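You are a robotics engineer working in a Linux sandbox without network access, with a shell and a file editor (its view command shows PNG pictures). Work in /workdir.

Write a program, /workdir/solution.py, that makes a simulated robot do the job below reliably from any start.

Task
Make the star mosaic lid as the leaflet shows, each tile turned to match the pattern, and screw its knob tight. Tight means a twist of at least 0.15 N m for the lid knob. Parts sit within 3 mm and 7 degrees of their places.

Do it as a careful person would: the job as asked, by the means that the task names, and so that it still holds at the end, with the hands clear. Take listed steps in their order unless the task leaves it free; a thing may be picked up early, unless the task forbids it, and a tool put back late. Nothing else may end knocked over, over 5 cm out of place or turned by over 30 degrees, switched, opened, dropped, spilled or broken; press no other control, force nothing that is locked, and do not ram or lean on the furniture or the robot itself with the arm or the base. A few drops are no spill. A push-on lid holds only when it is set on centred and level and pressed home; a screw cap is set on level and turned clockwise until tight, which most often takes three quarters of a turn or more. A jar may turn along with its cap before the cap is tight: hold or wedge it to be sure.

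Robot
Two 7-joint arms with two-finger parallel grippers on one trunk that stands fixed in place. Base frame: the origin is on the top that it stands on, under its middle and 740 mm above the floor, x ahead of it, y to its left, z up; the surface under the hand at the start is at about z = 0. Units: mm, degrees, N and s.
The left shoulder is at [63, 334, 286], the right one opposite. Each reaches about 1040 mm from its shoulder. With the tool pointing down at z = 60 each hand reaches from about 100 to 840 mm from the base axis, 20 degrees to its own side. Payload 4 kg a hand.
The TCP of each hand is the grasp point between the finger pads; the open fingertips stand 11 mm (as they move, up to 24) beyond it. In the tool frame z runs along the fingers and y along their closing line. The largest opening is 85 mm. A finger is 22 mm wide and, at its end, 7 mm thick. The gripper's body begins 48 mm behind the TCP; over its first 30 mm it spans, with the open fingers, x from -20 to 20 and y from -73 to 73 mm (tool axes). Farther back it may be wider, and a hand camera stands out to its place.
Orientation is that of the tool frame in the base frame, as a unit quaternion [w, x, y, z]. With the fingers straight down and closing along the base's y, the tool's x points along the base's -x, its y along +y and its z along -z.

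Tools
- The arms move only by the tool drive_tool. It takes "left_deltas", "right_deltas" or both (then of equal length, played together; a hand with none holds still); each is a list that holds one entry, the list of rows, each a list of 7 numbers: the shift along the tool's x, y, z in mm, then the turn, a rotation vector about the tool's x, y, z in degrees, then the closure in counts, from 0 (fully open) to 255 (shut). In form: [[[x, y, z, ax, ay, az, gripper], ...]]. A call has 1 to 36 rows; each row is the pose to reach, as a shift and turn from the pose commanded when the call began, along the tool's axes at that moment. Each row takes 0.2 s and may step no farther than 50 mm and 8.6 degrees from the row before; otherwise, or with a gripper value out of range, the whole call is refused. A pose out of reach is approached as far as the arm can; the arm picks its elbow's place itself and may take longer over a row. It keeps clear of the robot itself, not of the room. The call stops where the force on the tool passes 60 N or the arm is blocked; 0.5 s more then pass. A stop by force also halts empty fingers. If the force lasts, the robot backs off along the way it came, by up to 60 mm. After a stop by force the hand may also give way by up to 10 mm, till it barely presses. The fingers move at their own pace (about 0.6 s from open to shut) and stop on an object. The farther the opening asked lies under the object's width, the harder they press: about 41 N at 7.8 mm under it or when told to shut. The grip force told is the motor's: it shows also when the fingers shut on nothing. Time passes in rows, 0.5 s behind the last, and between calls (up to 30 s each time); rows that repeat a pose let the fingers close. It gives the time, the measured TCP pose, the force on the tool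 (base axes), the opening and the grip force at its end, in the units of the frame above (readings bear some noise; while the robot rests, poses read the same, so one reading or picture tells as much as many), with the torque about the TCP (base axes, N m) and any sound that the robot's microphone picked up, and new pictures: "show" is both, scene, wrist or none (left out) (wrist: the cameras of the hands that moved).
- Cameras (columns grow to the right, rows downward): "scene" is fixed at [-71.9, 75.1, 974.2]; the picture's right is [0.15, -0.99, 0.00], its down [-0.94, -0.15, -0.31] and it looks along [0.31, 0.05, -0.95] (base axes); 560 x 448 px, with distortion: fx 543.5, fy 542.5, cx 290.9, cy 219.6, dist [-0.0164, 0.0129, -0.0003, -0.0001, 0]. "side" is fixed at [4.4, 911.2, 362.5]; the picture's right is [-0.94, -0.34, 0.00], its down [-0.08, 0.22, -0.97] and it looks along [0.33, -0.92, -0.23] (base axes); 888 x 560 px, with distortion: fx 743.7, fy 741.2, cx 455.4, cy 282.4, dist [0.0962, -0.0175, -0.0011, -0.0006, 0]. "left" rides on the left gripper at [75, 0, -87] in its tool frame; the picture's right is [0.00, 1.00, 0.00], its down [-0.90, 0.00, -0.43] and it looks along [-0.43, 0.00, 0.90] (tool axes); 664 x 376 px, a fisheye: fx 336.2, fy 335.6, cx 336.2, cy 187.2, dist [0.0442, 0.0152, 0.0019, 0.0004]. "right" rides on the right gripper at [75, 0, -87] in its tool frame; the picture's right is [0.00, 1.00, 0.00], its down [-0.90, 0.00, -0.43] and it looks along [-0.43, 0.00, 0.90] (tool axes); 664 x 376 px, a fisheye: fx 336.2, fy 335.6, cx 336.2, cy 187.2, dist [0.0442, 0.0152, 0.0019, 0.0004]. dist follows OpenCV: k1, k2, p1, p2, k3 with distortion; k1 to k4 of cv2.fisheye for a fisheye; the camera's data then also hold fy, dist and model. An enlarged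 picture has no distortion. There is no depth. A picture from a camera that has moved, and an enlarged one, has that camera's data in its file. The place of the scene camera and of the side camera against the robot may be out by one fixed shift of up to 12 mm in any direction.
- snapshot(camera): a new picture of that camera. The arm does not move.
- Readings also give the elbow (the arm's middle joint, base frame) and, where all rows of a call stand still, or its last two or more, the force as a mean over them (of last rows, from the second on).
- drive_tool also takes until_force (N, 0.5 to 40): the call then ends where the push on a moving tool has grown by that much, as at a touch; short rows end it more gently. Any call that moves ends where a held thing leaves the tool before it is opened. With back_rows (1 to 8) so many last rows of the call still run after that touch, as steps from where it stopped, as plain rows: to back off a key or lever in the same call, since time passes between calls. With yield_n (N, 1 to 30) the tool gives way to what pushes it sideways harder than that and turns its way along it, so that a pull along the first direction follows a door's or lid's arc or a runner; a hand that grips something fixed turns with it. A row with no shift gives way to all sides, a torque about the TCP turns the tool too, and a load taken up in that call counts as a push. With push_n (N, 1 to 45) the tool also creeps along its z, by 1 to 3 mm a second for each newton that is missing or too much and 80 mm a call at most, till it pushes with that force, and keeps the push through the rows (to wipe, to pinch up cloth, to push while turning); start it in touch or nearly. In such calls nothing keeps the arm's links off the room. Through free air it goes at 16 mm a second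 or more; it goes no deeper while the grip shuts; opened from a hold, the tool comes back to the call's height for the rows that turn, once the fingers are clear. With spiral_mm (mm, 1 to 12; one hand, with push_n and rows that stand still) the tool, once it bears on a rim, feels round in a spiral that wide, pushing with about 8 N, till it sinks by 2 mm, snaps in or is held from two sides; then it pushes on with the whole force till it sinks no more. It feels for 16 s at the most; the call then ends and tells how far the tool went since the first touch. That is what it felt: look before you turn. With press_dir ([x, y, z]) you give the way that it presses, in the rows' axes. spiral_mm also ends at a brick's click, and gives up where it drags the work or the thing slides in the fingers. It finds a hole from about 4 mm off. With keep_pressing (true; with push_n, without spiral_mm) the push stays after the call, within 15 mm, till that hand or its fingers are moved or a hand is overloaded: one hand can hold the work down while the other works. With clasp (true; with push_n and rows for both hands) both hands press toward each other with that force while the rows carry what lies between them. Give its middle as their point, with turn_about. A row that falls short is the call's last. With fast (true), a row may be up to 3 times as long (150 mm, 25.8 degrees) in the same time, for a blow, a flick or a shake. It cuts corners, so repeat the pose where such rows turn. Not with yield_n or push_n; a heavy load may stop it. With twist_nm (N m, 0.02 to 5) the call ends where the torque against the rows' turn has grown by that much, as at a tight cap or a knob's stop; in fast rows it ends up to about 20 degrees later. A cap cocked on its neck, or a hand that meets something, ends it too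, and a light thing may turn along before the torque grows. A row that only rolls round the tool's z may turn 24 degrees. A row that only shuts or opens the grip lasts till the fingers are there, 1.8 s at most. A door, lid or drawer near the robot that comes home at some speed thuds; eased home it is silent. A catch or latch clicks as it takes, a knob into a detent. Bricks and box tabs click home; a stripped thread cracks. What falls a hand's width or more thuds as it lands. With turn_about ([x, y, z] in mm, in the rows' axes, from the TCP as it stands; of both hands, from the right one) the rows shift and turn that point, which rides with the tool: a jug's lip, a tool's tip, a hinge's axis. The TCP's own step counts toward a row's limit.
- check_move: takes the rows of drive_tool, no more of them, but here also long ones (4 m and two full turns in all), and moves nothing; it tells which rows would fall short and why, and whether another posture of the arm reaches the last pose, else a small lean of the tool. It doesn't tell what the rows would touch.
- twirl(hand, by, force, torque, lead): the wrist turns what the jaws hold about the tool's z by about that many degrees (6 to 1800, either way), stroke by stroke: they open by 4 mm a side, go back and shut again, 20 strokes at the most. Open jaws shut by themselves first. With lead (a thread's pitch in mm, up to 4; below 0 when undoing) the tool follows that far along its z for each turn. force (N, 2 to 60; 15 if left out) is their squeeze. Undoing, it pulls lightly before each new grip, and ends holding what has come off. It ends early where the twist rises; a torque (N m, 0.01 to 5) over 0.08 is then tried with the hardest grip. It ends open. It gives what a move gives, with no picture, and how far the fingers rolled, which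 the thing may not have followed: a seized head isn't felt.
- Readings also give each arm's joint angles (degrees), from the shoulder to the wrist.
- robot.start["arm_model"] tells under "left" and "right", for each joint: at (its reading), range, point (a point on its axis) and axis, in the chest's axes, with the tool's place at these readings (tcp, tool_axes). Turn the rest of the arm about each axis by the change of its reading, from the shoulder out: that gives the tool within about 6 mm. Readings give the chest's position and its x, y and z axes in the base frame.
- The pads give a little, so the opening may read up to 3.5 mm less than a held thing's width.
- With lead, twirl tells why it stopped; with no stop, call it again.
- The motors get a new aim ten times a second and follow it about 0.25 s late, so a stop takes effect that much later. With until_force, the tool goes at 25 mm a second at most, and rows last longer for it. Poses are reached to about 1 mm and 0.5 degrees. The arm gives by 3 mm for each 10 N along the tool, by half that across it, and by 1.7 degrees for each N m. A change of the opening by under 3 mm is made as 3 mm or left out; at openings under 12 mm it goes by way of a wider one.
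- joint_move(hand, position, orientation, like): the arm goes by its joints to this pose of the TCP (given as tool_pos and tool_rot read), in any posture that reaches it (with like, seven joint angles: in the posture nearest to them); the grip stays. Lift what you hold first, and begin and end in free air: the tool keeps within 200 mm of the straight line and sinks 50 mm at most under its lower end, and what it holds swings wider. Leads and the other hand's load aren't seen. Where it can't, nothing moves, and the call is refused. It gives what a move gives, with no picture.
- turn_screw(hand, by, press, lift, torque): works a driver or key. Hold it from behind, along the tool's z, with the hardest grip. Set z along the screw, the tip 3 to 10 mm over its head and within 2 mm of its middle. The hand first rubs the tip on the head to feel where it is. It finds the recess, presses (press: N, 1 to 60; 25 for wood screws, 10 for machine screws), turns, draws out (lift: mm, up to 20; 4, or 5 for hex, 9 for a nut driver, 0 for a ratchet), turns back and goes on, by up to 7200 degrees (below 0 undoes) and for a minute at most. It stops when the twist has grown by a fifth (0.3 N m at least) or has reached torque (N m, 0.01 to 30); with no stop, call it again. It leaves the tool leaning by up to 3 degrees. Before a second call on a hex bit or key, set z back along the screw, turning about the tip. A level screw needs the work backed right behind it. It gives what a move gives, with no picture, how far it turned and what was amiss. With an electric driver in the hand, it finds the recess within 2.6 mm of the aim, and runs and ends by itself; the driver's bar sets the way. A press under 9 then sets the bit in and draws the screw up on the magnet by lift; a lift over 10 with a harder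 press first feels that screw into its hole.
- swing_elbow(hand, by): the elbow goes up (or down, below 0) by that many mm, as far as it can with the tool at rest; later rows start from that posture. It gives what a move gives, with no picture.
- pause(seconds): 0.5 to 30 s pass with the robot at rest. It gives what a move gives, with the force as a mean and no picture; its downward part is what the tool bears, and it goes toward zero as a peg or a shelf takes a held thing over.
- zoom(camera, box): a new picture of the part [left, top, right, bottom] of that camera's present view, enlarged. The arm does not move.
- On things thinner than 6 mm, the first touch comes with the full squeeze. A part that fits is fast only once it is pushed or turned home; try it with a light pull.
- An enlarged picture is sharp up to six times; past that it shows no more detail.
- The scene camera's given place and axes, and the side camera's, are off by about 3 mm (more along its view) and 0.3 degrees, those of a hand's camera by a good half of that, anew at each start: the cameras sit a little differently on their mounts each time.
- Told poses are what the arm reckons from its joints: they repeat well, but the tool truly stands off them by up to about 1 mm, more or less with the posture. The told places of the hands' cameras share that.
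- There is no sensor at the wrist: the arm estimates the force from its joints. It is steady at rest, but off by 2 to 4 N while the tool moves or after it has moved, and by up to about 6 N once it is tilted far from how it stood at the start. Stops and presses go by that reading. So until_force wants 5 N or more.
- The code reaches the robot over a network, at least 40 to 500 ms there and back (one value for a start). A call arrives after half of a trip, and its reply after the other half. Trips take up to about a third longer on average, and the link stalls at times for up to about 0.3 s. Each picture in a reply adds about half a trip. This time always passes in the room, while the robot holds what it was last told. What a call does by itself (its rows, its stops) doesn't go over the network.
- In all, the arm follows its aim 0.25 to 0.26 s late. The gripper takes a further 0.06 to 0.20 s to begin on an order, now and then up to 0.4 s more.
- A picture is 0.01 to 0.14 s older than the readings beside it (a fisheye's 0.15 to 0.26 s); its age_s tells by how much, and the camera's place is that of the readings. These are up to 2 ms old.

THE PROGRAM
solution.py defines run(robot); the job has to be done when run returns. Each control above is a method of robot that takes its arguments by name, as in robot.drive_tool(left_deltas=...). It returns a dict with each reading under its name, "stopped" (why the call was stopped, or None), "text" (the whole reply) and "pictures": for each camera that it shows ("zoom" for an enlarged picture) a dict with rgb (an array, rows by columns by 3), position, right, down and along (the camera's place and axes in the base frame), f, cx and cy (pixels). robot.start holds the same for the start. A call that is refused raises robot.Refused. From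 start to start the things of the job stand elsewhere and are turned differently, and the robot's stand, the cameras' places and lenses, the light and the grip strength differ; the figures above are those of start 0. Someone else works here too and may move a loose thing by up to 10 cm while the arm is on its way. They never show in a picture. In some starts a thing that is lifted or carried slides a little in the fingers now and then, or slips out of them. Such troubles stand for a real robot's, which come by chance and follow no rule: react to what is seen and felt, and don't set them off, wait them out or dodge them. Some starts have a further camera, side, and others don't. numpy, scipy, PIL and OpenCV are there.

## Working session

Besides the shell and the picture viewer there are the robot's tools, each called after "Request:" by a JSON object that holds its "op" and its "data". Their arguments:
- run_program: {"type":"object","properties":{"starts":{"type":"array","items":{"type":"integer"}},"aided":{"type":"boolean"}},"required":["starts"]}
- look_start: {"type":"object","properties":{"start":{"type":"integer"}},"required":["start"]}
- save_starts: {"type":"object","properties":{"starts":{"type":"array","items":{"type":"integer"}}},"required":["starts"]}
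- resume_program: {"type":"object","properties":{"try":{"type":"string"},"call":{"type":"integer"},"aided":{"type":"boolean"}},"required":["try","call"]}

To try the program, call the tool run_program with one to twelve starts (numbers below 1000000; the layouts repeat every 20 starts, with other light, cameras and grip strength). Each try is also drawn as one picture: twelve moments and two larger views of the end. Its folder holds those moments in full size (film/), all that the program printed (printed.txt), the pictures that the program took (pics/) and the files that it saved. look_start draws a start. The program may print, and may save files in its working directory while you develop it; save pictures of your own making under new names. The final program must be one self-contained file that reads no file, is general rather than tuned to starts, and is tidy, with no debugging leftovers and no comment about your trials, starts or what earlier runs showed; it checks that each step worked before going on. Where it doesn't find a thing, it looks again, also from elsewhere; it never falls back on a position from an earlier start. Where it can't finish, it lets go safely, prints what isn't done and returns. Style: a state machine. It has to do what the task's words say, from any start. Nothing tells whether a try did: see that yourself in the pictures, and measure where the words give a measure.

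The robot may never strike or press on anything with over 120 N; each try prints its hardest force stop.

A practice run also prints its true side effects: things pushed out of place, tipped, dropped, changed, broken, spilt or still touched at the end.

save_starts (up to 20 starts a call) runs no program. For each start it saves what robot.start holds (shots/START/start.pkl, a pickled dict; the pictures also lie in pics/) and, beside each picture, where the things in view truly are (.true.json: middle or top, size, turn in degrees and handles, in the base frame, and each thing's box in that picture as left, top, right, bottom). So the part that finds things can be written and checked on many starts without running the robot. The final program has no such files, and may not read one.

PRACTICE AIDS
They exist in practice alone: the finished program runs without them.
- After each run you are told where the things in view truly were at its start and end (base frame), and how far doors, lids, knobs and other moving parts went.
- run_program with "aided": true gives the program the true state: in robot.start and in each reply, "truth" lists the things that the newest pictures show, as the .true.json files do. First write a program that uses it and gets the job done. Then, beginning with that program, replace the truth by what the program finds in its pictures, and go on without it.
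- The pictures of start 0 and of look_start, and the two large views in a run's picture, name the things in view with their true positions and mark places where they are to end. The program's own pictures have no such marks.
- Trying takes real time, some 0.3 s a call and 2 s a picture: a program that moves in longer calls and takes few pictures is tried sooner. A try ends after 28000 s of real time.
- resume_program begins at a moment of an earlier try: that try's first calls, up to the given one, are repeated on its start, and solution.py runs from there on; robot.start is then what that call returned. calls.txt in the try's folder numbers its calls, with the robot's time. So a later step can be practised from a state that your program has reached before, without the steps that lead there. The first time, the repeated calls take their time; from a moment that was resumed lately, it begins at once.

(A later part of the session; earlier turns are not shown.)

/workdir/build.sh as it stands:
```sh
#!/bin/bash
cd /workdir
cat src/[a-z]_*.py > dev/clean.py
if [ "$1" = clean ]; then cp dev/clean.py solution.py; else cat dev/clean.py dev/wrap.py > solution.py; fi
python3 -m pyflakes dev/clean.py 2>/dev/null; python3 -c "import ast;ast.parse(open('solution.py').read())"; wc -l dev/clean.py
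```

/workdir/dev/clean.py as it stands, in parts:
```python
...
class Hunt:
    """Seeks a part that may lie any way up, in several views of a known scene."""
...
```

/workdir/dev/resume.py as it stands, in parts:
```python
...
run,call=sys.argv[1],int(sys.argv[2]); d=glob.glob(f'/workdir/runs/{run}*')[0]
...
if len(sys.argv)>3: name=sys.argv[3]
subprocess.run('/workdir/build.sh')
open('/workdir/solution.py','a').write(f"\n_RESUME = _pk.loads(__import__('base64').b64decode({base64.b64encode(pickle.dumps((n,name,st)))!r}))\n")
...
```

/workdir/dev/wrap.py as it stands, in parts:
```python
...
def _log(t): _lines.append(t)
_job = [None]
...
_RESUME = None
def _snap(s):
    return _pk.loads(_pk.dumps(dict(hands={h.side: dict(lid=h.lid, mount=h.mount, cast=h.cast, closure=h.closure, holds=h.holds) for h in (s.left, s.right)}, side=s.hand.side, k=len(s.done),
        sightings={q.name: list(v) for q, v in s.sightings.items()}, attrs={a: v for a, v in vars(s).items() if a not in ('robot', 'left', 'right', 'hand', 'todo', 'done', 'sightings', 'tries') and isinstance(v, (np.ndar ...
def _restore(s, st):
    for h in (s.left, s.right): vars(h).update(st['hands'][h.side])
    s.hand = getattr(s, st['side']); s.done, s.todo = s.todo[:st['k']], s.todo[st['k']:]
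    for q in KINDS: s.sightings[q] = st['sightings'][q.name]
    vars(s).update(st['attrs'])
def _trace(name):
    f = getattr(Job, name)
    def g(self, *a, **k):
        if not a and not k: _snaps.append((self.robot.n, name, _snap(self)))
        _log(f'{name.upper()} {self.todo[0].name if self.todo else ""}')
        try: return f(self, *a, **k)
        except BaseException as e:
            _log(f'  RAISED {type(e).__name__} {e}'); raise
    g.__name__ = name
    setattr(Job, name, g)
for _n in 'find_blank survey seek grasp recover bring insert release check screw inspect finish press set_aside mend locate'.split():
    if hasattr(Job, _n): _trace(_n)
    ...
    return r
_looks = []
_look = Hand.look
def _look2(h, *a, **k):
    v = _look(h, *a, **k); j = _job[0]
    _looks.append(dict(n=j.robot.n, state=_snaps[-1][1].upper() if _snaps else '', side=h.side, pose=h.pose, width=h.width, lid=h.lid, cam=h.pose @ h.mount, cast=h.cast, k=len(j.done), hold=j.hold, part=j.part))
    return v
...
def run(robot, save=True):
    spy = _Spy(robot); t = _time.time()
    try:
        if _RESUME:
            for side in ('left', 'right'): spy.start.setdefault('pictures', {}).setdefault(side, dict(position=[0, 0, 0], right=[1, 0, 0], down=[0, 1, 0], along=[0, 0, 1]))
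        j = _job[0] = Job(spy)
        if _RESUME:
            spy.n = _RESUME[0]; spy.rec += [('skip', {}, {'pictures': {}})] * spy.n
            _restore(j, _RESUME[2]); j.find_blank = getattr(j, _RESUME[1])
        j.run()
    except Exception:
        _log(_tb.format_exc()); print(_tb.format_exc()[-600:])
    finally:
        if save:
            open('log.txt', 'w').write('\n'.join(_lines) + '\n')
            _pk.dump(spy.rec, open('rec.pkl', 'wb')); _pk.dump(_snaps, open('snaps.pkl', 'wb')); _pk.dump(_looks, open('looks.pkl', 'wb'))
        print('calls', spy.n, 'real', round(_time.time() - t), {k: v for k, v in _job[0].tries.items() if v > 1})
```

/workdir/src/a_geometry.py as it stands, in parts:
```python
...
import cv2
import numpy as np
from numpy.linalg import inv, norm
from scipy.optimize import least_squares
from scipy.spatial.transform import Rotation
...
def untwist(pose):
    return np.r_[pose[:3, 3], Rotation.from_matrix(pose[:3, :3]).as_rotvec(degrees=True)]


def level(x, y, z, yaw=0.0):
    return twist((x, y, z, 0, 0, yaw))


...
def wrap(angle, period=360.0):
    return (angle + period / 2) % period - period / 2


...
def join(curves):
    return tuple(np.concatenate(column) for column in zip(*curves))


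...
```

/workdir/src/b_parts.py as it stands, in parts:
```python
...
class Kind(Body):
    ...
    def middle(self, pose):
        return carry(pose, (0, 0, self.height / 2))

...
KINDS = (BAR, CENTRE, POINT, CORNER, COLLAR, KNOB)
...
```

```bash
cd /workdir && ls runs dev; cat dev/stat.py dev/brief.sh dev/log.sh dev/rec.py dev/h1.py; nproc; free -g
```

```text
dev:
base.py
brief.sh
cal.pkl
clean.py
ex1.py
ex2.py
ex3.py
ex4.py
ex5.py
geo.py
h1.py
k1.py
k2.py
k3.py
k4.py
log.sh
mont.py
rec.py
replay.py
resume.py
src_v1
stat.py
t1.py
t2.py
t3.py
t4.py
t5.py
t_cal.py
t_col.py
t_fit.py
t_tune.py
v0.py
vis.py
wrap.py

runs:
002_start3
003_start3
004_start13
004_start15
004_start17
004_start3
005_start3
006_start3
007_start3
008_start3
009_start3
010_start3
011_start3
012_start3
013_start3
014_start0
014_start13
014_start15
014_start17
014_start18
014_start9
import sys,re,glob,numpy as np
for run in sys.argv[1:]:
  for d in sorted(glob.glob(f'/workdir/runs/{run}*')):
    print('==',d.split('/')[-1]); st=''
    for l in open(d+'/log.txt'):
        if l[0]!=' ': st=l.strip(); continue
        m=re.search(r'fit .*vs guess:\[(.*)\] e=(\S+) c=(\S+)',l)
        if m:
            v=np.array(m[1].split(),float); e,c=float(m[2]),float(m[3]); k=st.split()[0]
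            if (k=='BRING' and (np.linalg.norm(v[:3])>1.6 or np.linalg.norm(v[3:])>2.5 or e<0.5)) or (k=='CHECK' and (np.linalg.norm(v[:2])>2 or abs(v[2])>1.2 or np.linalg.norm(v[3:])>2.5 or e<0.6)) or (k=='SEEK' and (e<0.6 or c<0.8)):
                print('  ',st,v.round(1).tolist(),e,c)
        if 'TEXT' in l or 'REFUSED' in l or 'SOUND' in l: print('  ',st,l.strip()[:150])
        if 'twirl' in l: print('   twirl',re.findall(r'rolled: (\S+)',l),'stop' if 'stopped' in l else '',end='')
    print()
#!/bin/bash
/workdir/dev/log.sh $1 | grep -E "^[A-Z]|fit |STOP|TEXT|KEYS|RAISED|twirl|REFUSED|SOUND${2:+|$2}" | sed -E 's/ w=[0-9.]+ j=.*\]( STOP|$)/\1/' | grep -v -E "^(RELEASE|GRASP|INSERT)" | sed -E 's/ n=9//; s/lid moved/L/; s/fit [a-z]+ ?[a-z]* lid://; s/vs guess://' | cut -c1-${W:-150}
#!/bin/bash
# usage: log.sh run [from [to]]  -- compact
f=$(ls -d /workdir/runs/$1*| head -1)/log.txt
sed -n "${2:-1},${3:-100000}p" $f | sed -E "s/\.0([],])/\1/g; s/, /,/g; s/'until_force': /uf/; s/ t=[0-9.]+//; s/stopped in row ([0-9]+) \((left|right) hand\): the force on the tool changed by as much as.*/touch@\1/; s/  +/ /g" | cut -c1-${W:-200}
import pickle,cv2,numpy as np,sys,glob
def load(run):
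    d=glob.glob(f'/workdir/runs/{run}*')[0] if not run.startswith('/') else run
    rec=pickle.load(open(d+'/rec.pkl','rb'))
    return rec
def pic(rec,n):
    p=dict(next(iter(rec[n][2]['pictures'].values()))); p['rgb']=cv2.imdecode(p['rgb'],1)[:,:,::-1].copy(); return p
if __name__=='__main__':
    sys.path.insert(0,'/workdir/dev'); from mont import mont
    rec=load(sys.argv[1]); size=int(sys.argv[2]); ns=[int(a) for a in sys.argv[3:]]
    ims=[]
    for n in ns:
        im=(255*(pic(rec,n)['rgb'][:,:,::-1]/255.)**0.7).astype(np.uint8).copy(); cv2.putText(im,str(n),(5,28),0,1,(255,255,255),2); ims.append(im)
    mont(ims,'/workdir/pics/m.png',min(len(ns),max(1,1400//size)),size)
import sys,time; sys.path.insert(0,'dev')
from replay import *
from rec import pic
from mont import mont
import clean as m
np.set_printoptions(precision=1,suppress=True)
def boxlines(kind,pose):
    hx,hy=kind.half; h=kind.height
    P=[m.rectangle(hx,hy,h,1)[0],m.rectangle(hx,hy,0,4)[0]]
    return [m.carry(pose,p) for p in P]
def test(run,kind,k,centre,extra=(),ns=None):
    L=[l for l in looks(run) if l['state']=='SURVEY' and l['k']==k][:6]; rec=load(run)
    L=sorted(L,key=lambda l:np.linalg.norm(l['pose'][:2,3]+(20,0)-centre))[:4]
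    views=[m.View(pic(rec,l['n']),l['cam'],l['cast']) for l in L]; lid=L[0]['lid']
    things=[(m.NESTED_BLANK,lid)]+[(s.kind,lid@s.pose) for s in m.make_plan()[:k]]+[(m.RACK,lid@m.level(x,205,-3,90)) for x in(-55,3,61,119)]
    things+=[(m.COLLAR,lid@m.level(135,35,-12)),(m.KNOB,lid@m.level(135,-35,-12))]+[(q,lid@p) for q,p in extra]
    t=time.time(); sc=m.Scene(things,lid[2,3]-12); h=m.Hunt(kind,sc,views); t1=time.time()
    pose,s=h.best(np.array(centre),(80,80))
    print(run,kind.name,kind.middle(pose),'up',pose[:3,2].round(2),'x',pose[:3,0].round(2),'score %.2f'%s,'t %.1f %.1f'%(t1-t,time.time()-t1))
    ims=[]
    for v in views[:2]:
        im=draw(v,boxlines(kind,pose),2); x,y=(v.project(kind.middle(pose))*2).astype(int)
        ims.append(cv2.copyMakeBorder(im,600,600,600,600,0)[y+600-170:y+600+170,x+600-170:x+600+170])
    return ims
if __name__=='__main__':
    ims=test('014_start17',m.BAR,12,(300,150))+test('014_start18',m.BAR,12,(370,90))
    bars=[(m.BAR,m.level(x,205,-3,90)) for x in(-55,61)]
    ims+=test('014_start0',m.CORNER,9,(250,190),bars)+test('014_start0',m.CORNER,9,(250,20),bars)
    test('014_start17',m.CORNER,12,(270,-10)); test('014_start17',m.BAR,12,(270,-60));test('014_start17',m.KNOB,12,(270,20));test('014_start17',m.COLLAR,12,(270,-20))
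    mont(ims,'pics/m.png',4,340)
2
               total        used        free      shared  buff/cache   available
Mem:               3           0           3           0           0           3
Swap:              0           0           0
```

```bash
cd /workdir && python3 - <<'EOF'
s=open('dev/wrap.py').read()
a=s.index("def _snap(s):"); b=s.index("def _trace(name):")
s=s[:a]+'''def _snap(s):
    return _pk.loads(_pk.dumps(dict(hands={h.side: dict(lid=h.lid, mount=h.mount, cast=h.cast, closure=h.closure, holds=h.holds, hold=h.hold) for h in (s.left, s.right)}, side=s.hand.side, k=len(s.done),
        done=[q.name for q in s.done], todo=[q.name for q in s.todo], offs={q.name: q.off for q in s.done + s.todo}, tries=dict(s.tries),
        sightings={q.name: list(v) for q, v in s.sightings.items()}, attrs={a: v for a, v in vars(s).items() if a not in ('robot', 'left', 'right', 'hand', 'todo', 'done', 'sightings', 'tries') and isinstance(v, (np.ndarray, float, int, bool, type(None), dict, list, str))})))
def _restore(s, st):
    for h in (s.left, s.right): vars(h).update(st['hands'][h.side])
    s.hand = getattr(s, st['side'])
    if 'done' in st:
        by = {q.name: q for q in s.todo}
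        for n, o in st['offs'].items(): by[n].off = o
        s.done, s.todo = [by[n] for n in st['done']], [by[n] for n in st['todo']]
        s.tries.update(st['tries'])
    else:
        s.done, s.todo = s.todo[:st['k']], s.todo[st['k']:]
        s.hand.hold = st['attrs'].pop('hold')
        s.racks = [s.hand.lid @ level(x, 205, -3, 90) for x in (-55, 3, 61, 119)]
    for q in KINDS: s.sightings[q] = st['sightings'][q.name]
    vars(s).update(st['attrs'])
'''+s[b:]
s=s.replace("'find_blank survey seek grasp recover bring insert release check screw inspect finish press set_aside mend locate'","'find_blank survey seek grasp recover bring insert check screw finish press locate back_off screw_again rescue set_down hand_over'")
s=s.replace("hold=j.hold, part=j.part))","hold=h.hold, part=j.part, spot=j.spot))")
s=s.replace("_looks = []","""_best = Hunt.best
def _best2(h, centre, half):
    t = _time.time(); r = _best(h, centre, half)
    _log(f'  hunt {h.kind.name} about {np.round(centre)} mid={h.kind.middle(r[0])} x={r[0][:3, 0]} up={r[0][:3, 2]} score={r[1]:.2f} ({_time.time() - t:.1f}s)')
    _hunts.append((_job[0].robot.n, h.kind.name, r[0], r[1]))
    return r
Hunt.best = _best2
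_hunts = []
_plan = plan_rescue
def plan_rescue(kind, part, scene):
    t = _time.time(); r = _plan(kind, part, scene)
    _log(f'  rescue options {len(r)} ({_time.time() - t:.1f}s)' + ''.join(f'\\n    opt p={p[:3, 3]} z={p[:3, 2]} y={p[:3, 1]} w={w} o={o} hold={untwist(inv(p) @ part)}' for p, w, o in r[:2]))
    return r
_looks = []""")
s=s.replace("_pk.dump(_looks, open('looks.pkl', 'wb'))","_pk.dump(_looks, open('looks.pkl', 'wb')); _pk.dump(_hunts, open('hunts.pkl', 'wb'))")
open('dev/wrap.py','w').write(s)
EOF
./build.sh; dev/log.sh 014_start17 | grep -n -E "^[A-Z]|STOP|RAISED" | sed -n '/BRING right bar/,$p' | head -20
```

```text
1484 dev/clean.py
576:BRING right bar
578: #431 l n=11 d=[259.1,56.2,0.1,0.1,0,90.1,255] -> p=[308.7,112.9,126.8] F=[0.9,1.9,1.4] w=0.0 j=[7,26,-45,122,27,43,61] STOP stopped in row 6 (left hand): the held thing left the tool; the commanded p
579: RAISED Slipped 
580:RECOVER right bar
582:SEEK right bar
588:SEEK right bar
597:GRASP right bar
602:BRING right bar
608:INSERT right bar
616:RELEASE right bar
619:CHECK right bar
625:SEEK near bar
626:SURVEY near bar
663:SEEK near bar
670:SEEK near bar
671:SURVEY near bar
708:SEEK near bar
716:SEEK near bar
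723:SEEK near bar
724:SURVEY near bar
```

```bash
cd /workdir && python3 - <<'EOF'
s=open('dev/resume.py').read()
s=s.replace("subprocess.run('/workdir/build.sh')","import numpy as np\nif len(sys.argv)>4: exec(sys.argv[4])\nsubprocess.run('/workdir/build.sh')")
open('dev/resume.py','w').write(s)
EOF
python3 dev/resume.py 014_start17 431 recover "st['attrs']['spot']=np.array([330.,150,90])"; cat runs/014_start17/calls.txt | sed -n 425,436p | cut -c1-150; ls runs/014_start17
```

```text
1484 dev/clean.py
resume at call 431 recover 11
425 803.0 s pause
426 803.2 s zoom
427 804.7 s drive_tool
428 808.0 s drive_tool
429 809.4 s drive_tool
430 810.9 s drive_tool
431 812.5 s drive_tool
432 814.3 s drive_tool
433 815.2 s drive_tool
434 816.8 s drive_tool
435 818.1 s pause
436 818.4 s zoom
calls.txt
film
film.png
log.txt
looks.pkl
pics
printed.txt
rec.pkl
snaps.pkl
solution.py
```

Request:
{"op": "resume_program", "data": {"try": "014_start17", "call": 431}}

```text
start 17: the program ran to its end; ended at 1508 s after 295 calls; force stops 0; side effects: none; picture: runs/015_start17/film.png
truly, at the start (base frame, mm): frame bar middle [217.0, 230.0, 44.0], turned -90.0 degrees; frame bar middle [275.0, 230.0, 44.0], turned -90.0 degrees; frame bar middle [333.0, 230.0, 44.0], turned -90.0 degrees; frame bar middle [391.0, 230.0, 44.0], turned -90.0 degrees; centre tile middle [282.0, -168.0, 34.0], turned -90.0 degrees; point tile middle [212.0, -100.0, 34.0], turned 0.0 degrees; point tile middle [212.0, -236.0, 34.0], turned -90.0 degrees; point tile middle [282.0, -236.0, 34.0], turned -180.0 degrees; point tile middle [352.0, -168.0, 34.0], turned -90.0 degrees; corner tile middle [212.0, -168.0, 34.0], turned 90.0 degrees; corner tile middle [282.0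, -100.0, 34.0], turned 0.0 degrees; corner tile middle [352.0, -100.0, 34.0], turned -90.0 degrees; corner tile middle [352.0, -236.0, 34.0], turned 0.0 degrees; wooden collar middle [407.0, 60.0, 32.0], turned -90.0 degrees; lid knob middle [407.0, -10.0, 36.0], turned -90.0 degrees; lid blank middle [272.0, 25.0, 50.0], turned -90.0 degrees
truly, at the end (base frame, mm): frame bar middle [217.0, 230.0, 44.0], turned -90.0 degrees; frame bar middle [266.0, 78.0, 47.0], turned 180.0 degrees; frame bar middle [280.0, -28.0, 47.0], turned 180.0 degrees; frame bar middle [325.0, 32.0, 47.0], turned -90.0 degrees; centre tile middle [272.0, 25.0, 46.0], turned -90.0 degrees; point tile middle [260.0, 56.0, 46.0], turned 0.0 degrees; point tile middle [272.0, -5.0, 46.0], turned 180.0 degrees; point tile middle [303.0, 13.0, 46.0], turned -90.0 degrees; point tile middle [240.0, 25.0, 46.0], turned 90.0 degrees; corner tile middle [242.0, -5.0, 46.0], turned -180.0 degrees; corner tile middle [303.0, 55.0, 46.0], turned 0.0 degrees; corner tile middle [352.0, -101.0, 34.0], turned -90.0 degrees; corner tile middle [345.0, -235.0, 34.0], turned 1.0 degrees; wooden collar middle [407.0, 60.0, 32.0], turned -90.0 degrees; lid knob middle [407.0, -10.0, 36.0], turned -90.0 degrees; white tray middle [177.0, -785.0, 15.0], turned -90.0 degrees
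Stopped: missing failed for the far point tile (the left hand does not get to its aim)
Not done: far point tile, near bar, collar, knob
calls 724 real 420 {}
```

```bash
cd /workdir && W=230 dev/log.sh 015 | grep -E "^[A-Z]|STOP|RAISED|hunt|rescue|opt|fit|REFUSED" | head -120
```

```text
RECOVER right bar
LOCATE right bar
 hunt frame bar about [330. 150.] mid=[334.43 140.3 36.58] x=[ 0.7 0.71 -0.06] up=[ 0.71 -0.7 0.02] score=1.57 (5.5s)
RESCUE right bar
 rescue options 161 (0.2s)
 opt p=[369.46 176.36 54.72] z=[-0.03 -0.06 -1. ] y=[ 0.71 -0.7 0.02] w=24 o=36 hold=[-49. -12. 21.34 -90. 0. -0. ]
 opt p=[369.42 176.26 53.23] z=[-0.03 -0.06 -1. ] y=[ 0.71 -0.7 0.02] w=24 o=36 hold=[-49. -12. 19.84 -90. 0. -0. ]
HAND_OVER right bar
 REFUSED joint_move it found no way there; nothing moved
 REFUSED joint_move it found no way there; nothing moved
 RAISED Obstructed the left hand does not get to its aim
BACK_OFF right bar
HAND_OVER right bar
SEEK right bar
 fit frame bar n=9 lid:[ 19.55 116.77 103.2 0.01 -0.02 -0.81] vs guess:[-0.19 -0.04 0.52 0.01 -0.01 -0. ] e=0.83 c=0.99
GRASP right bar
BRING right bar
 fit frame bar n=63 lid:[ 8.3 -55.54 48.22 -0.12 -1.68 0.01] vs guess:[ 1.34 -0.13 0.35 -0. -1.44 0.09] e=0.72 c=0.94
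INSERT right bar
CHECK right bar
 fit frame bar n=25 lid:[ 7.37 -52.79 0.2 0.76 0.21 -0.05] vs guess:[ 0.25 -0.19 0.2 0.76 0.21 -0.05] e=0.95 c=1.00
 fit frame bar n=1 lid:[52.45 7.03 0.15 0.12 0.55 89.76] vs guess:[-0.09 0.15 0.15 0.43 0.27 -0.24] e=0.83 c=1.00
 fit frame bar n=1 lid:[ -6.88 52.73 -0.06 0.1 -0.64 -179.79] vs guess:[-0.24 -0.13 -0.06 0.41 0.07 0.21] e=0.89 c=1.00
 fit centre tile n=1 lid:[-0.24 0.03 0.02 -0.32 0.08 0.62] vs guess:[-0.24 0.03 0.02 -0.32 0.08 0.62] e=0.86 c=0.97
 fit point tile n=1 lid:[28.98 0.25 1.01 -0.3 1.8 0.13] vs guess:[-1.32 0.25 1.01 -0.3 1.8 0.13] e=0.45 c=0.27
 fit point tile n=25 lid:[30.79 -1.73 -0.54 0.43 0. 0.23] vs guess:[ 0.49 -1.73 -0.54 0.43 0. 0.23] e=0.64 c=0.35
 fit point tile n=1 lid:[ 0.98 30.83 -0.65 0.95 -0.85 90.82] vs guess:[ 0.53 -0.98 -0.65 0.06 -1.14 0.82] e=0.55 c=0.26
 fit point tile n=25 lid:[-2.03 30.77 -1.05 0.19 -1.14 90.63] vs guess:[ 0.47 2.03 -1.05 -0.6 -0.85 0.64] e=0.58 c=0.33
 fit point tile n=1 lid:[ 0.05 -30.88 -0.36 -0.14 -0.05 -89.91] vs guess:[ 0.58 0.05 -0.36 -0.05 -0.12 0.09] e=0.90 c=0.97
 fit point tile n=1 lid:[ -29.6 -0.46 0.45 -2.63 -0.46 -179.5 ] vs guess:[-0.7 0.46 0.45 0.29 -1.68 0.48] e=0.75 c=0.88
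 fit corner tile n=1 lid:[30.64 30.8 -0.39 1.27 0.1 0.65] vs guess:[ 0.34 0.5 -0.39 1.27 0.1 0.65] e=0.77 c=0.99
 fit corner tile n=1 lid:[ 29.09 -29.49 1.12 -0.21 0.88 -90.06] vs guess:[-0.81 -1.21 1.12 -0.69 0.43 -0.06] e=0.41 c=0.12
 fit corner tile n=25 lid:[ 30.19 -28.36 0.24 -0.15 0.76 -89.91] vs guess:[-1.94 -0.11 0.24 -0.58 0.39 0.09] e=0.47 c=0.15
 fit corner tile n=1 lid:[-30.36 30.05 3.25 0.82 -0.46 90.23] vs guess:[-0.25 0.06 3.25 0.23 -0.81 0.23] e=0.41 c=0.10
 fit corner tile n=25 lid:[-27.16 30.12 3.26 1.69 -0.19 90.45] vs guess:[-0.18 -3.14 3.26 0.96 -1.2 0.46] e=0.43 c=0.14
 fit corner tile n=1 lid:[ -30.46 -30.62 -0.02 -0.27 0.05 -179.25] vs guess:[ 0.16 0.32 -0.02 -0.03 -0.17 0.75] e=0.91 c=1.00
 fit point tile n=1 lid:[30.45 0.96 -0.32 -2.51 0.79 0.28] vs guess:[ 0.15 0.96 -0.32 -2.51 0.79 0.28] e=0.57 c=0.28
 fit point tile n=25 lid:[31.08 -3.76 -0.76 0.81 -0.03 0.11] vs guess:[ 0.78 -3.76 -0.76 0.81 -0.03 0.11] e=0.52 c=0.42
 fit point tile n=1 lid:[ 0.97 29.78 0.46 -1.43 -0.24 90.84] vs guess:[-0.52 -0.97 0.46 -1.06 0.76 0.84] e=0.61 c=0.28
 fit point tile n=25 lid:[-2.63 30.07 -0.16 -0.76 0.03 90.71] vs guess:[-0.23 2.63 -0.16 -0.46 0.51 0.71] e=0.62 c=0.33
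 fit corner tile n=1 lid:[ 29.92 -31.02 0.68 0.42 0.85 -89.46] vs guess:[ 0.72 -0.38 0.68 -0.28 0.81 0.54] e=0.43 c=0.08
 fit corner tile n=25 lid:[ 26.68 -28.5 1.77 -1.29 -1.77 -89.74] vs guess:[-1.8 -3.62 1.77 0.31 -1.95 0.25] e=0.47 c=0.13
 fit corner tile n=1 lid:[-29.77 30.66 -1.07 0.52 -0.19 90.01] vs guess:[ 0.36 -0.53 -1.07 0.21 -0.46 0.01] e=0.42 c=0.13
 fit corner tile n=25 lid:[-26.54 27.36 -1.25 0.79 -0.15 90.04] vs guess:[-2.94 -3.76 -1.25 0.41 -0.6 0.04] e=0.41 c=0.20
 fit point tile n=1 lid:[29.7 0.02 0.29 2.59 1.23 -1.76] vs guess:[-0.6 0.02 0.29 2.59 1.23 -1.76] e=0.37 c=0.30
 fit point tile n=25 lid:[30.51 -1.89 0.04 -0.19 -0.21 0.29] vs guess:[ 0.21 -1.89 0.04 -0.19 -0.21 0.29] e=0.63 c=0.37
 fit point tile n=1 lid:[ 0.54 30.42 0.18 1.07 0.49 90.32] vs guess:[ 0.12 -0.54 0.18 0.99 -0.37 0.32] e=0.68 c=0.26
 fit point tile n=25 lid:[-2.69 30.53 0.5 1.33 0.04 90.21] vs guess:[ 0.23 2.69 0.5 0.87 -0.82 0.22] e=0.76 c=0.32
 fit corner tile n=1 lid:[ 30.61 -29.08 2.96 2.81 -1.04 -91.47] vs guess:[-1.22 0.31 2.96 2.44 1.12 -1.49] e=0.32 c=0.09
 fit corner tile n=25 lid:[ 27.1 -28.66 -1.02 0.92 1.23 -90.02] vs guess:[-1.64 -3.2 -1.02 -0.19 1.37 -0.02] e=0.50 c=0.12
 fit corner tile n=1 lid:[-29.41 29.54 -0.81 -1.81 0.41 90.99] vs guess:[-0.76 -0.89 -0.81 -0.89 1.41 1. ] e=0.51 c=0.16
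 fit corner tile n=25 lid:[-26.06 29.76 -0.59 -1.29 0.18 90.74] vs guess:[-0.54 -4.24 -0.59 -0.71 0.93 0.74] e=0.55 c=0.21
LOCATE far point tile
 hunt point tile about [302. 25.] mid=[300.68 10.44 55.36] x=[0.99 0. 0.11] up=[-0.09 0.58 0.81] score=0.63 (5.5s)
RESCUE far point tile
 rescue options 10 (0.6s)
 opt p=[297.07 1.6 87.66] z=[ 0.11 -0.1 -0.99] y=[0.99 0. 0.11] w=30 o=44 hold=[ 8.5 0. 37.53 110.4 110.4 29.58]
 opt p=[297.07 1.6 87.66] z=[ 0.11 -0.1 -0.99] y=[-0.99 -0. -0.11] w=30 o=44 hold=[ -8.5 -0. 37.53 110.4 -110.4 -29.58]
LOCATE far point tile
 hunt point tile about [301. 10.] mid=[301.24 10.09 54.65] x=[0.99 0.01 0.1 ] up=[-0.09 0.53 0.84] score=0.77 (5.4s)
RESCUE far point tile
 rescue options 6 (0.6s)
 opt p=[297.86 5.31 87.64] z=[ 0.1 -0.04 -0.99] y=[0.99 0.01 0.1 ] w=30 o=44 hold=[ 2.5 0. 39.03 110.4 110.4 29.58]
 opt p=[297.86 5.31 87.64] z=[ 0.1 -0.04 -0.99] y=[-0.99 -0.01 -0.1 ] w=30 o=44 hold=[ -2.5 0. 39.03 110.4 -110.4 -29.58]
LOCATE far point tile
 hunt point tile about [301. 10.] mid=[241.96 51.52 60.21] x=[-0.97 0.23 -0.09] up=[ 0.09 -0.01 -1. ] score=0.66 (4.8s)
LOCATE far point tile
 hunt point tile about [242. 52.] mid=[240.76 54. 59.86] x=[-0.01 1. 0.02] up=[ 0.02 0.02 -1. ] score=0.72 (4.7s)
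RESCUE far point tile
 rescue options 250 (0.7s)
 opt p=[240.37 41.6 80.37] z=[ 0.02 0.52 -0.86] y=[-1. -0.01 -0.02] w=30 o=44 hold=[ -3.5 0. 17.9 -46.59 0. -173.87]
 opt p=[240.35 40.83 81.66] z=[ 0.02 0.52 -0.86] y=[-1. -0.01 -0.02] w=30 o=44 hold=[ -3.5 0. 19.4 -46.59 0. -173.87]
LOCATE far point tile
 hunt point tile about [241. 54.] mid=[240.41 54.4 59.69] x=[-0.05 -1. -0.02] up=[ 0.01 0.02 -1. ] score=0.66 (4.7s)
RESCUE far point tile
 rescue options 242 (0.7s)
 opt p=[239.54 42. 80.18] z=[ 0.04 0.52 -0.86] y=[-1. 0.05 -0.01] w=30 o=44 hold=[-3.5 0. 17.9 0. 30. 0. ]
 opt p=[239.48 41.22 81.46] z=[ 0.04 0.52 -0.86] y=[-1. 0.05 -0.01] w=30 o=44 hold=[-3.5 -0. 19.4 0. 30. 0. ]
LOCATE far point tile
 hunt point tile about [240. 54.] mid=[240.67 53.9 59.7 ] x=[-0.1 -0.99 0.01] up=[ 0.02 -0.01 -1. ] score=0.66 (4.6s)
RESCUE far point tile
 rescue options 214 (0.7s)
 opt p=[239.01 42.14 80.51] z=[ 0.07 0.49 -0.87] y=[-0.99 0.1 -0.02] w=30 o=44 hold=[-3.5 -0. 17.9 0. 30. 0. ]
 opt p=[238.91 41.4 81.82] z=[ 0.07 0.49 -0.87] y=[-0.99 0.1 -0.02] w=30 o=44 hold=[-3.5 -0. 19.4 0. 30. 0. ]
LOCATE far point tile
 hunt point tile about [241. 54.] mid=[240.03 53.4 59.98] x=[-0.13 -0.99 0.01] up=[ 0.07 -0.01 -1. ] score=0.65 (4.7s)
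RESCUE far point tile
 rescue options 240 (0.7s)
 opt p=[237.12 41.8 80.75] z=[ 0.12 0.48 -0.87] y=[-0.99 0.13 -0.07] w=30 o=44 hold=[-3.5 -0. 17.9 0. 30. 0. ]
 opt p=[237.3 42.53 79.45] z=[ 0.12 0.48 -0.87] y=[-0.99 0.13 -0.07] w=30 o=44 hold=[-3.5 -0. 16.4 0. 30. 0. ]
 RAISED GiveUp missing failed for the far point tile
FINISH far point tile
```

View /workdir/runs/015_start17/film.png

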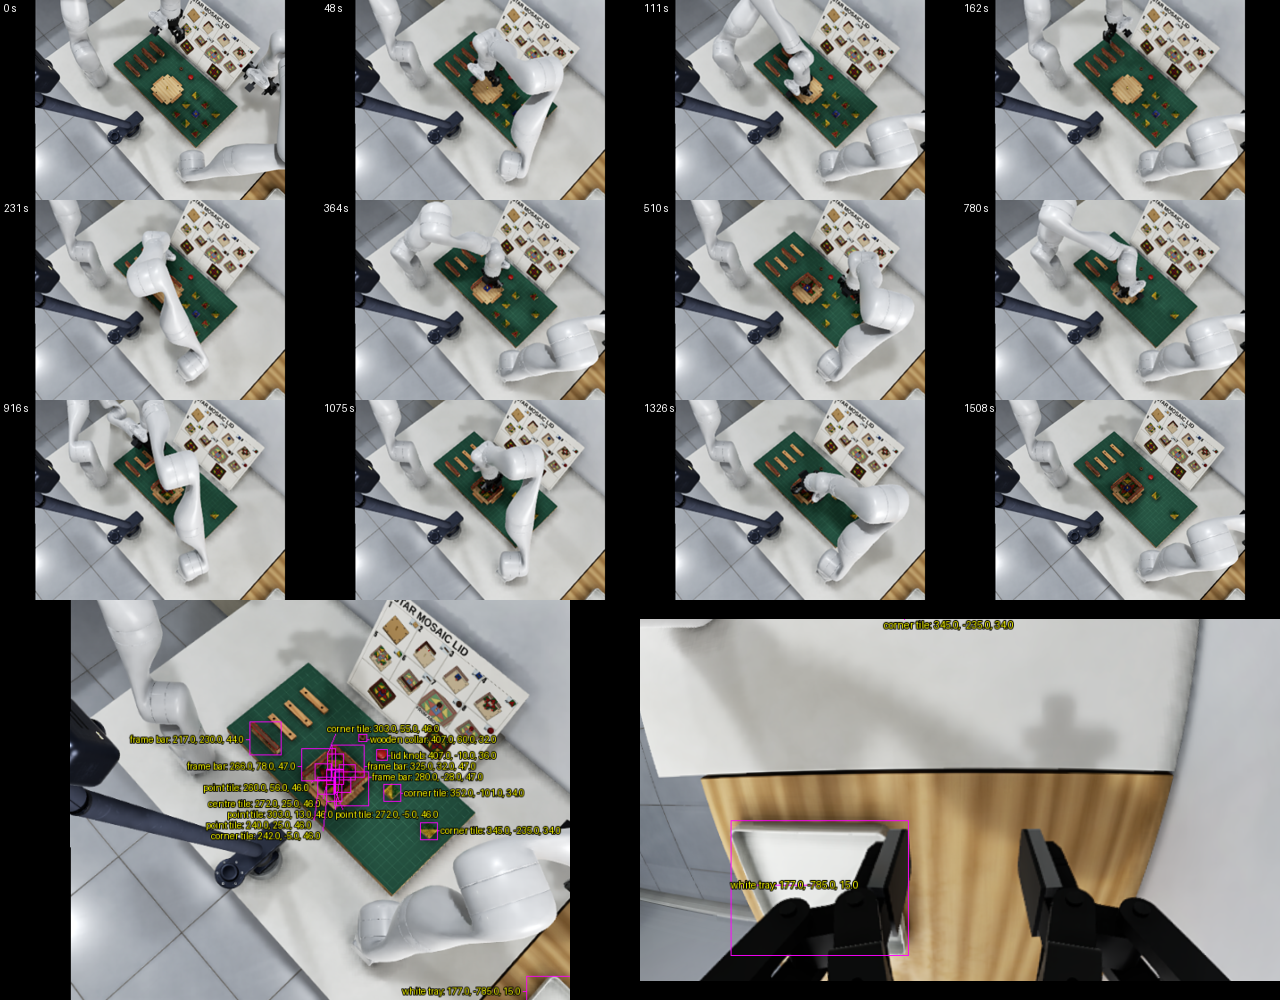

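```bash
cd /workdir && dev/log.sh 014_start17 | grep -E "^[A-Z]|zoom|STOP.*(left the|force on)|fit " | grep -v "touch@" | sed -n '/SEEK far left corner/,/RECOVER/p' | cut -c1-160 | head -70; python3 dev/rec.py 014_start17 340 420 426 >/dev/null 2>&1; dev/log.sh 015 | head -60 | cut -c1-190
```

```text
SEEK far left corner tile
 #321 zoom right
 fit corner tile n=9 lid:[ 9.2 -125.64 -11.99 0.05 -0. -0.31] vs guess:[-0.08 -0.88 0.02 0.05 0. 0.29] e=0.89 c=0.99
GRASP far left corner tile
BRING far left corner tile
 #330 zoom right
 fit corner tile n=9 lid:[27.38 28.15 39.19 0.27 -0. 0.12] vs guess:[-0.07 0.33 0.59 0.43 0. 0.26] e=0.86 c=0.90
INSERT far left corner tile
RELEASE far left corner tile
CHECK far left corner tile
 #340 zoom right
 fit corner tile n=9 lid:[29.18 31.04 0.68 0.97 0.35 0.22] vs guess:[-1.12 0.74 0.68 0.97 0.35 0.22] e=0.93 c=1.00
SEEK far right corner tile
 #346 zoom right
 fit corner tile n=9 lid:[ 78. -261.38 -11.79 0.05 -0. -0.26] vs guess:[-0.24 -0.78 0.22 0.05 0. 0.15] e=0.87 c=0.99
GRASP far right corner tile
BRING far right corner tile
 #353 zoom right
 fit corner tile n=9 lid:[ 30.27 -33.5 40.44 0.78 -0.42 -89.78] vs guess:[-0.05 0.81 0.54 0.41 -0. 0.05] e=0.84 c=0.91
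INSERT far right corner tile
RELEASE far right corner tile
CHECK far right corner tile
 #367 zoom right
 fit corner tile n=9 lid:[ 30.48 -30.94 -0. 0.39 -0.18 -90.21] vs guess:[ 0.64 0.18 -0. 0.37 0.13 -0.21] e=0.98 c=1.00
SEEK near left corner tile
 #373 zoom right
 fit corner tile n=9 lid:[ 78.64 -126.18 -11.73 0.03 0.03 -90.32] vs guess:[ 0.56 -0.2 0.27 -0. 0.04 -0.02] e=0.88 c=0.99
GRASP near left corner tile
BRING near left corner tile
 #382 zoom right
 fit corner tile n=9 lid:[-33.84 28.42 40.93 -0.03 0.03 90.27] vs guess:[-0.61 -0.14 0.83 0. 0.04 0.13] e=0.74 c=0.97
INSERT near left corner tile
RELEASE near left corner tile
CHECK near left corner tile
 #396 zoom right
 fit corner tile n=9 lid:[-30.95 30.15 -0.36 0.3 0.34 89.91] vs guess:[-0.15 0.65 -0.36 0.41 0.03 -0.09] e=0.85 c=0.99
SEEK near right corner tile
 #403 zoom left
 fit corner tile n=9 lid:[ -60.9 -192.99 -11.79 0.04 0.04 90.01] vs guess:[-0.22 -0.84 0.23 0.05 0. 0.26] e=0.83 c=1.00
GRASP near right corner tile
BRING near right corner tile
 #412 zoom left
 fit corner tile n=9 lid:[-34.23 -33.88 40.65 -0.51 0.32 179.94] vs guess:[ 0.05 0.24 -0.14 0.53 -0. -0.1 ] e=0.71 c=0.99
INSERT near right corner tile
RELEASE near right corner tile
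CHECK near right corner tile
 #420 zoom left
 fit corner tile n=9 lid:[ -30.46 -30.26 -0.16 0.53 0.24 -179.96] vs guess:[ 0.16 -0.04 -0.16 -0.15 0.34 0.04] e=0.88 c=0.99
SEEK right bar
 #426 zoom left
 fit frame bar n=9 lid:[ 62.64 204.43 -2.9 0.01 -0.04 89.75] vs guess:[ 0.03 -0.11 0.09 -0.02 -0.03 0.4 ] e=0.88 c=0.92
GRASP right bar
BRING right bar
 #431 l n=11 d=[259.1,56.2,0.1,0.1,0,90.1,255] -> p=[308.7,112.9,126.8] F=[0.9,1.9,1.4] w=0.0 j=[7,26,-45,122,27,43,61] STOP stopped in row 6 (left hand): the h
RECOVER right bar
RECOVER right bar
LOCATE right bar
 #432 l n=2 d=[0,0,0,0,0,0,0] -> p=[307.7,106.5,126.7] F=[1.5,2.3,-0.3] w=85.3 j=[8,26,-45,121,28,43,61]
 #433 l n=2 d=[-0.3,0.1,-48.3,-0,0,-0,0] -> p=[306.9,107,174.8] F=[0.4,1,0.8] w=85.3 j=[3,21,-50,117,21,51,68]
 #434 l JOINT -> p=[337.1,157.8,174.7] j=[2,17,-37,118,13,49,86] like=[12,32,-30,105,22,48,80] 
 #435 l n=1 d=[0.6,-0,20.8,0,0.3,-0,0] -> p=[336.4,157.1,153.7] F=[-0.8,1.4,0.6] w=85.3 j=[3,19,-36,120,15,45,84]
 #437 snapshot left
 #438 l n=1 d=[0.1,-0,-21,-0,0,0,0] -> p=[335.5,156.9,175.5] F=[1.7,0.3,1.1] w=85.3 j=[1,16,-37,118,13,49,87]
 #439 l JOINT -> p=[323,156.4,174.8] j=[0,16,-40,120,13,48,-6] like=[13,32,-30,105,22,48,-11] 
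 #440 l n=1 d=[-0.5,-0.1,20.9,0.3,0,0,0] -> p=[321.6,156.5,153.3] F=[0.2,0.8,1.4] w=85.3 j=[2,18,-38,122,16,44,-9]
 #442 snapshot left
 #443 l n=1 d=[0,-0.1,-21.3,-0,0,0,0] -> p=[322.2,157.5,175.2] F=[2.6,1,0.3] w=85.3 j=[0,15,-40,121,14,48,-6]
 #444 l JOINT -> p=[323,142.5,175.3] j=[2,17,-41,119,15,49,-100] like=[15,32,-30,105,22,48,-103] 
 #445 l n=1 d=[0.2,0.1,21.4,-0.1,-0.2,-0.1,0] -> p=[323.1,142.4,153.2] F=[0.7,1.8,0.4] w=85.3 j=[2,20,-42,121,18,45,-102]
 #447 snapshot left
 #448 l n=1 d=[-0.1,0,-21.4,0,-0,0,0] -> p=[323.2,143.2,175.4] F=[0.8,-0.1,1.5] w=85.3 j=[0,17,-43,119,15,49,-99]
 #449 l JOINT -> p=[337.4,143,174.7] j=[0,19,-43,117,17,50,170] like=[14,32,-30,105,22,48,168] 
 #450 l n=1 d=[0.2,0.2,20.8,0,0.1,-0.1,0] -> p=[337.3,144.2,153.7] F=[-0.3,-0.2,1.5] w=85.3 j=[0,22,-44,119,21,47,167]
 #452 snapshot left
 hunt frame bar about [330. 150.] mid=[334.43 140.3 36.58] x=[ 0.7 0.71 -0.06] up=[ 0.71 -0.7 0.02] score=1.57 (5.5s)
RESCUE right bar
 rescue options 161 (0.2s)
 opt p=[369.46 176.36 54.72] z=[-0.03 -0.06 -1. ] y=[ 0.71 -0.7 0.02] w=24 o=36 hold=[-49. -12. 21.34 -90. 0. -0. ]
 opt p=[369.42 176.26 53.23] z=[-0.03 -0.06 -1. ] y=[ 0.71 -0.7 0.02] w=24 o=36 hold=[-49. -12. 19.84 -90. 0. -0. ]
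 #453 l n=1 d=[-0,0,-20.8,0,-0,0,0] -> p=[336.9,143.9,175.9] F=[0.3,0.5,0.4] w=85.3 j=[-5,21,-50,117,20,51,167]
 #454 l JOINT -> p=[370.6,178.2,174.6] j=[-8,20,-38,115,11,49,-82] like=[3,32,-30,105,22,48,-88] 
 #455 l n=2 d=[2.5,-1.1,49.9,-0.3,-0.2,0.2,0] -> p=[369.3,177.1,124.5] F=[0.5,0.2,1.6] w=85.3 j=[-5,25,-36,120,16,40,-86]
 #456 l n=2 d=[0,0,0,0,0,0,147] -> p=[369.4,177.4,124.6] F=[1.3,0.7,2.5] w=36.5 j=[-5,25,-36,120,16,40,-86]
 #457 l n=1 d=[4.1,-1.2,44.7,0.2,0.4,-0.3,147] -> p=[370.4,177.5,80.3] F=[0.9,0.3,1] w=36.5 j=[0,30,-30,123,21,32,-90]
 #458 l n=9 d=[0.2,-0.6,25.6,-0,-0,-0,147] {uf9.0} -> p=[369.8,177.2,54.7] F=[0.4,0,1.4] w=36.5 j=[3,34,-26,124,24,27,-93]
 #459 l n=2 d=[-0.7,0.3,0,0.2,-0.1,0.1,147] -> p=[369,176.5,54.6] F=[1,-0.5,-0.5] w=36.5 j=[4,34,-26,124,24,27,-93]
 #460 l n=2 d=[0.2,0.3,-0.1,-0.2,-0.2,0.1,147] -> p=[369.9,175.9,54.8] F=[1.6,1.2,0.5] w=36.5 j=[3,34,-27,124,24,27,-92]
 #461 l n=2 d=[0,0,0,0,0,0,255] -> p=[370,175.9,54.9] F=[1.7,1.1,0.7] w=24.1 j=[3,34,-27,124,24,27,-92]
HAND_OVER right bar
 #462 l n=5 d=[-13.1,5.1,-194.6,0,-0,0,255] -> p=[369.5,176.3,250] F=[-0.2,0.2,0] w=24.1 j=[-12,13,-42,107,5,63,-76]
 REFUSED joint_move it found no way there; nothing moved
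 #463 l JOINT -> p=[419.4,169.5,260.2] j=[11,15,-16,98,4,67,-161] like=[4,32,-30,105,22,48,-170] 
 REFUSED joint_move it found no way there; nothing moved
 RAISED Obstructed the left hand does not get to its aim
BACK_OFF right bar
 #464 l n=3 d=[-0.1,0,-30,0,-0,-0,255] -> p=[419.7,169.5,290.7] F=[1.1,0.2,-0.6] w=24.1 j=[11,14,-16,94,4,72,-160]
HAND_OVER right bar
 #465 l JOINT -> p=[341,162.7,249.9] j=[-53,56,-36,131,124,-64,-104] like=[-42,32,-30,105,22,48,-130] 
 #466 l n=4 d=[0,-96,0.1,-0,-0,0.1,255] -> p=[341.1,162.9,153.6] F=[3.7,1.1,1] w=24.1 j=[-51,73,-30,127,128,-58,-96]
SEEK right bar
 #468 r n=1 d=[-0,0.1,-10.3,-0,-0,-0,0] -> p=[399.8,-519.5,299.9] F=[0.2,1.3,-0.4] w=85.3 j=[-43,13,-16,94,4,74,115]
 #469 r JOINT -> p=[291.7,141.5,300] j=[65,31,3,66,-1,83,118] like=[44,32,-30,105,22,48,97] 
 #470 r n=3 d=[-0.4,-0.3,70.8,-0.3,-0,-0.2,0] -> p=[292.4,140.1,228.7] F=[0.5,1.2,1.3] w=85.3 j=[64,32,2,77,-1,71,118]
 #471 r n=2 d=[0,0,0,0,0,0,165] -> p=[292.4,140.2,229] F=[0.5,1.2,1.3] w=29.6 j=[64,32,2,77,-1,71,118]
 #473 zoom right
 search ['frame bar'] 0.84@[19,117,0]
 fit frame bar n=9 lid:[ 19.55 116.77 103.2 0.01 -0.02 -0.81] vs guess:[-0.19 -0.04 0.52 0.01 -0.01 -0. ] e=0.83 c=0.99
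GRASP right bar
 #474 r n=1 d=[2,1.3,9,0.3,-0.1,1.1,165] -> p=[290.9,142.4,220.5] F=[0.1,1.6,1.3] w=29.6 j=[65,33,2,77,-1,70,116]
 #475 r n=13 d=[0.8,-0.9,38.5,-0,-0,0,165] {uf9.0} -> p=[289.6,141.3,181.4] F=[0.2,0.5,2.3] w=29.6 j=[66,35,3,81,-1,64,117]
 #476 r n=2 d=[-0.6,0.2,-0.5,0,0.2,0.1,165] -> p=[289.7,141.3,181.8] F=[0.2,0.5,2.3] w=29.6 j=[66,35,3,81,-2,64,117]
 #477 r n=2 d=[-0.5,0.2,-0.2,0,0.2,0.1,165] -> p=[290.8,141.5,182.2] F=[0.6,0.2,1.1] w=29.6 j=[65,35,2,81,-2,64,118]
 #478 r n=2 d=[0,0,0,0,0,0,255] -> p=[290.7,141.5,182.2] F=[0.4,0,1.4] w=13.9 j=[65,35,2,81,-2,64,118]
 #480 l n=2 d=[0,0,0,0,0,0,129] -> p=[340.9,162.7,154] F=[4,0.9,0.9] w=42.0 j=[-51,73,-30,127,128,-58,-96]
 #481 l n=5 d=[0,0,-60,0,0,0,129] -> p=[340,223.1,154] F=[4.4,-1.2,2.2] w=42.0 j=[-56,70,-26,122,136,-67,-101]
```

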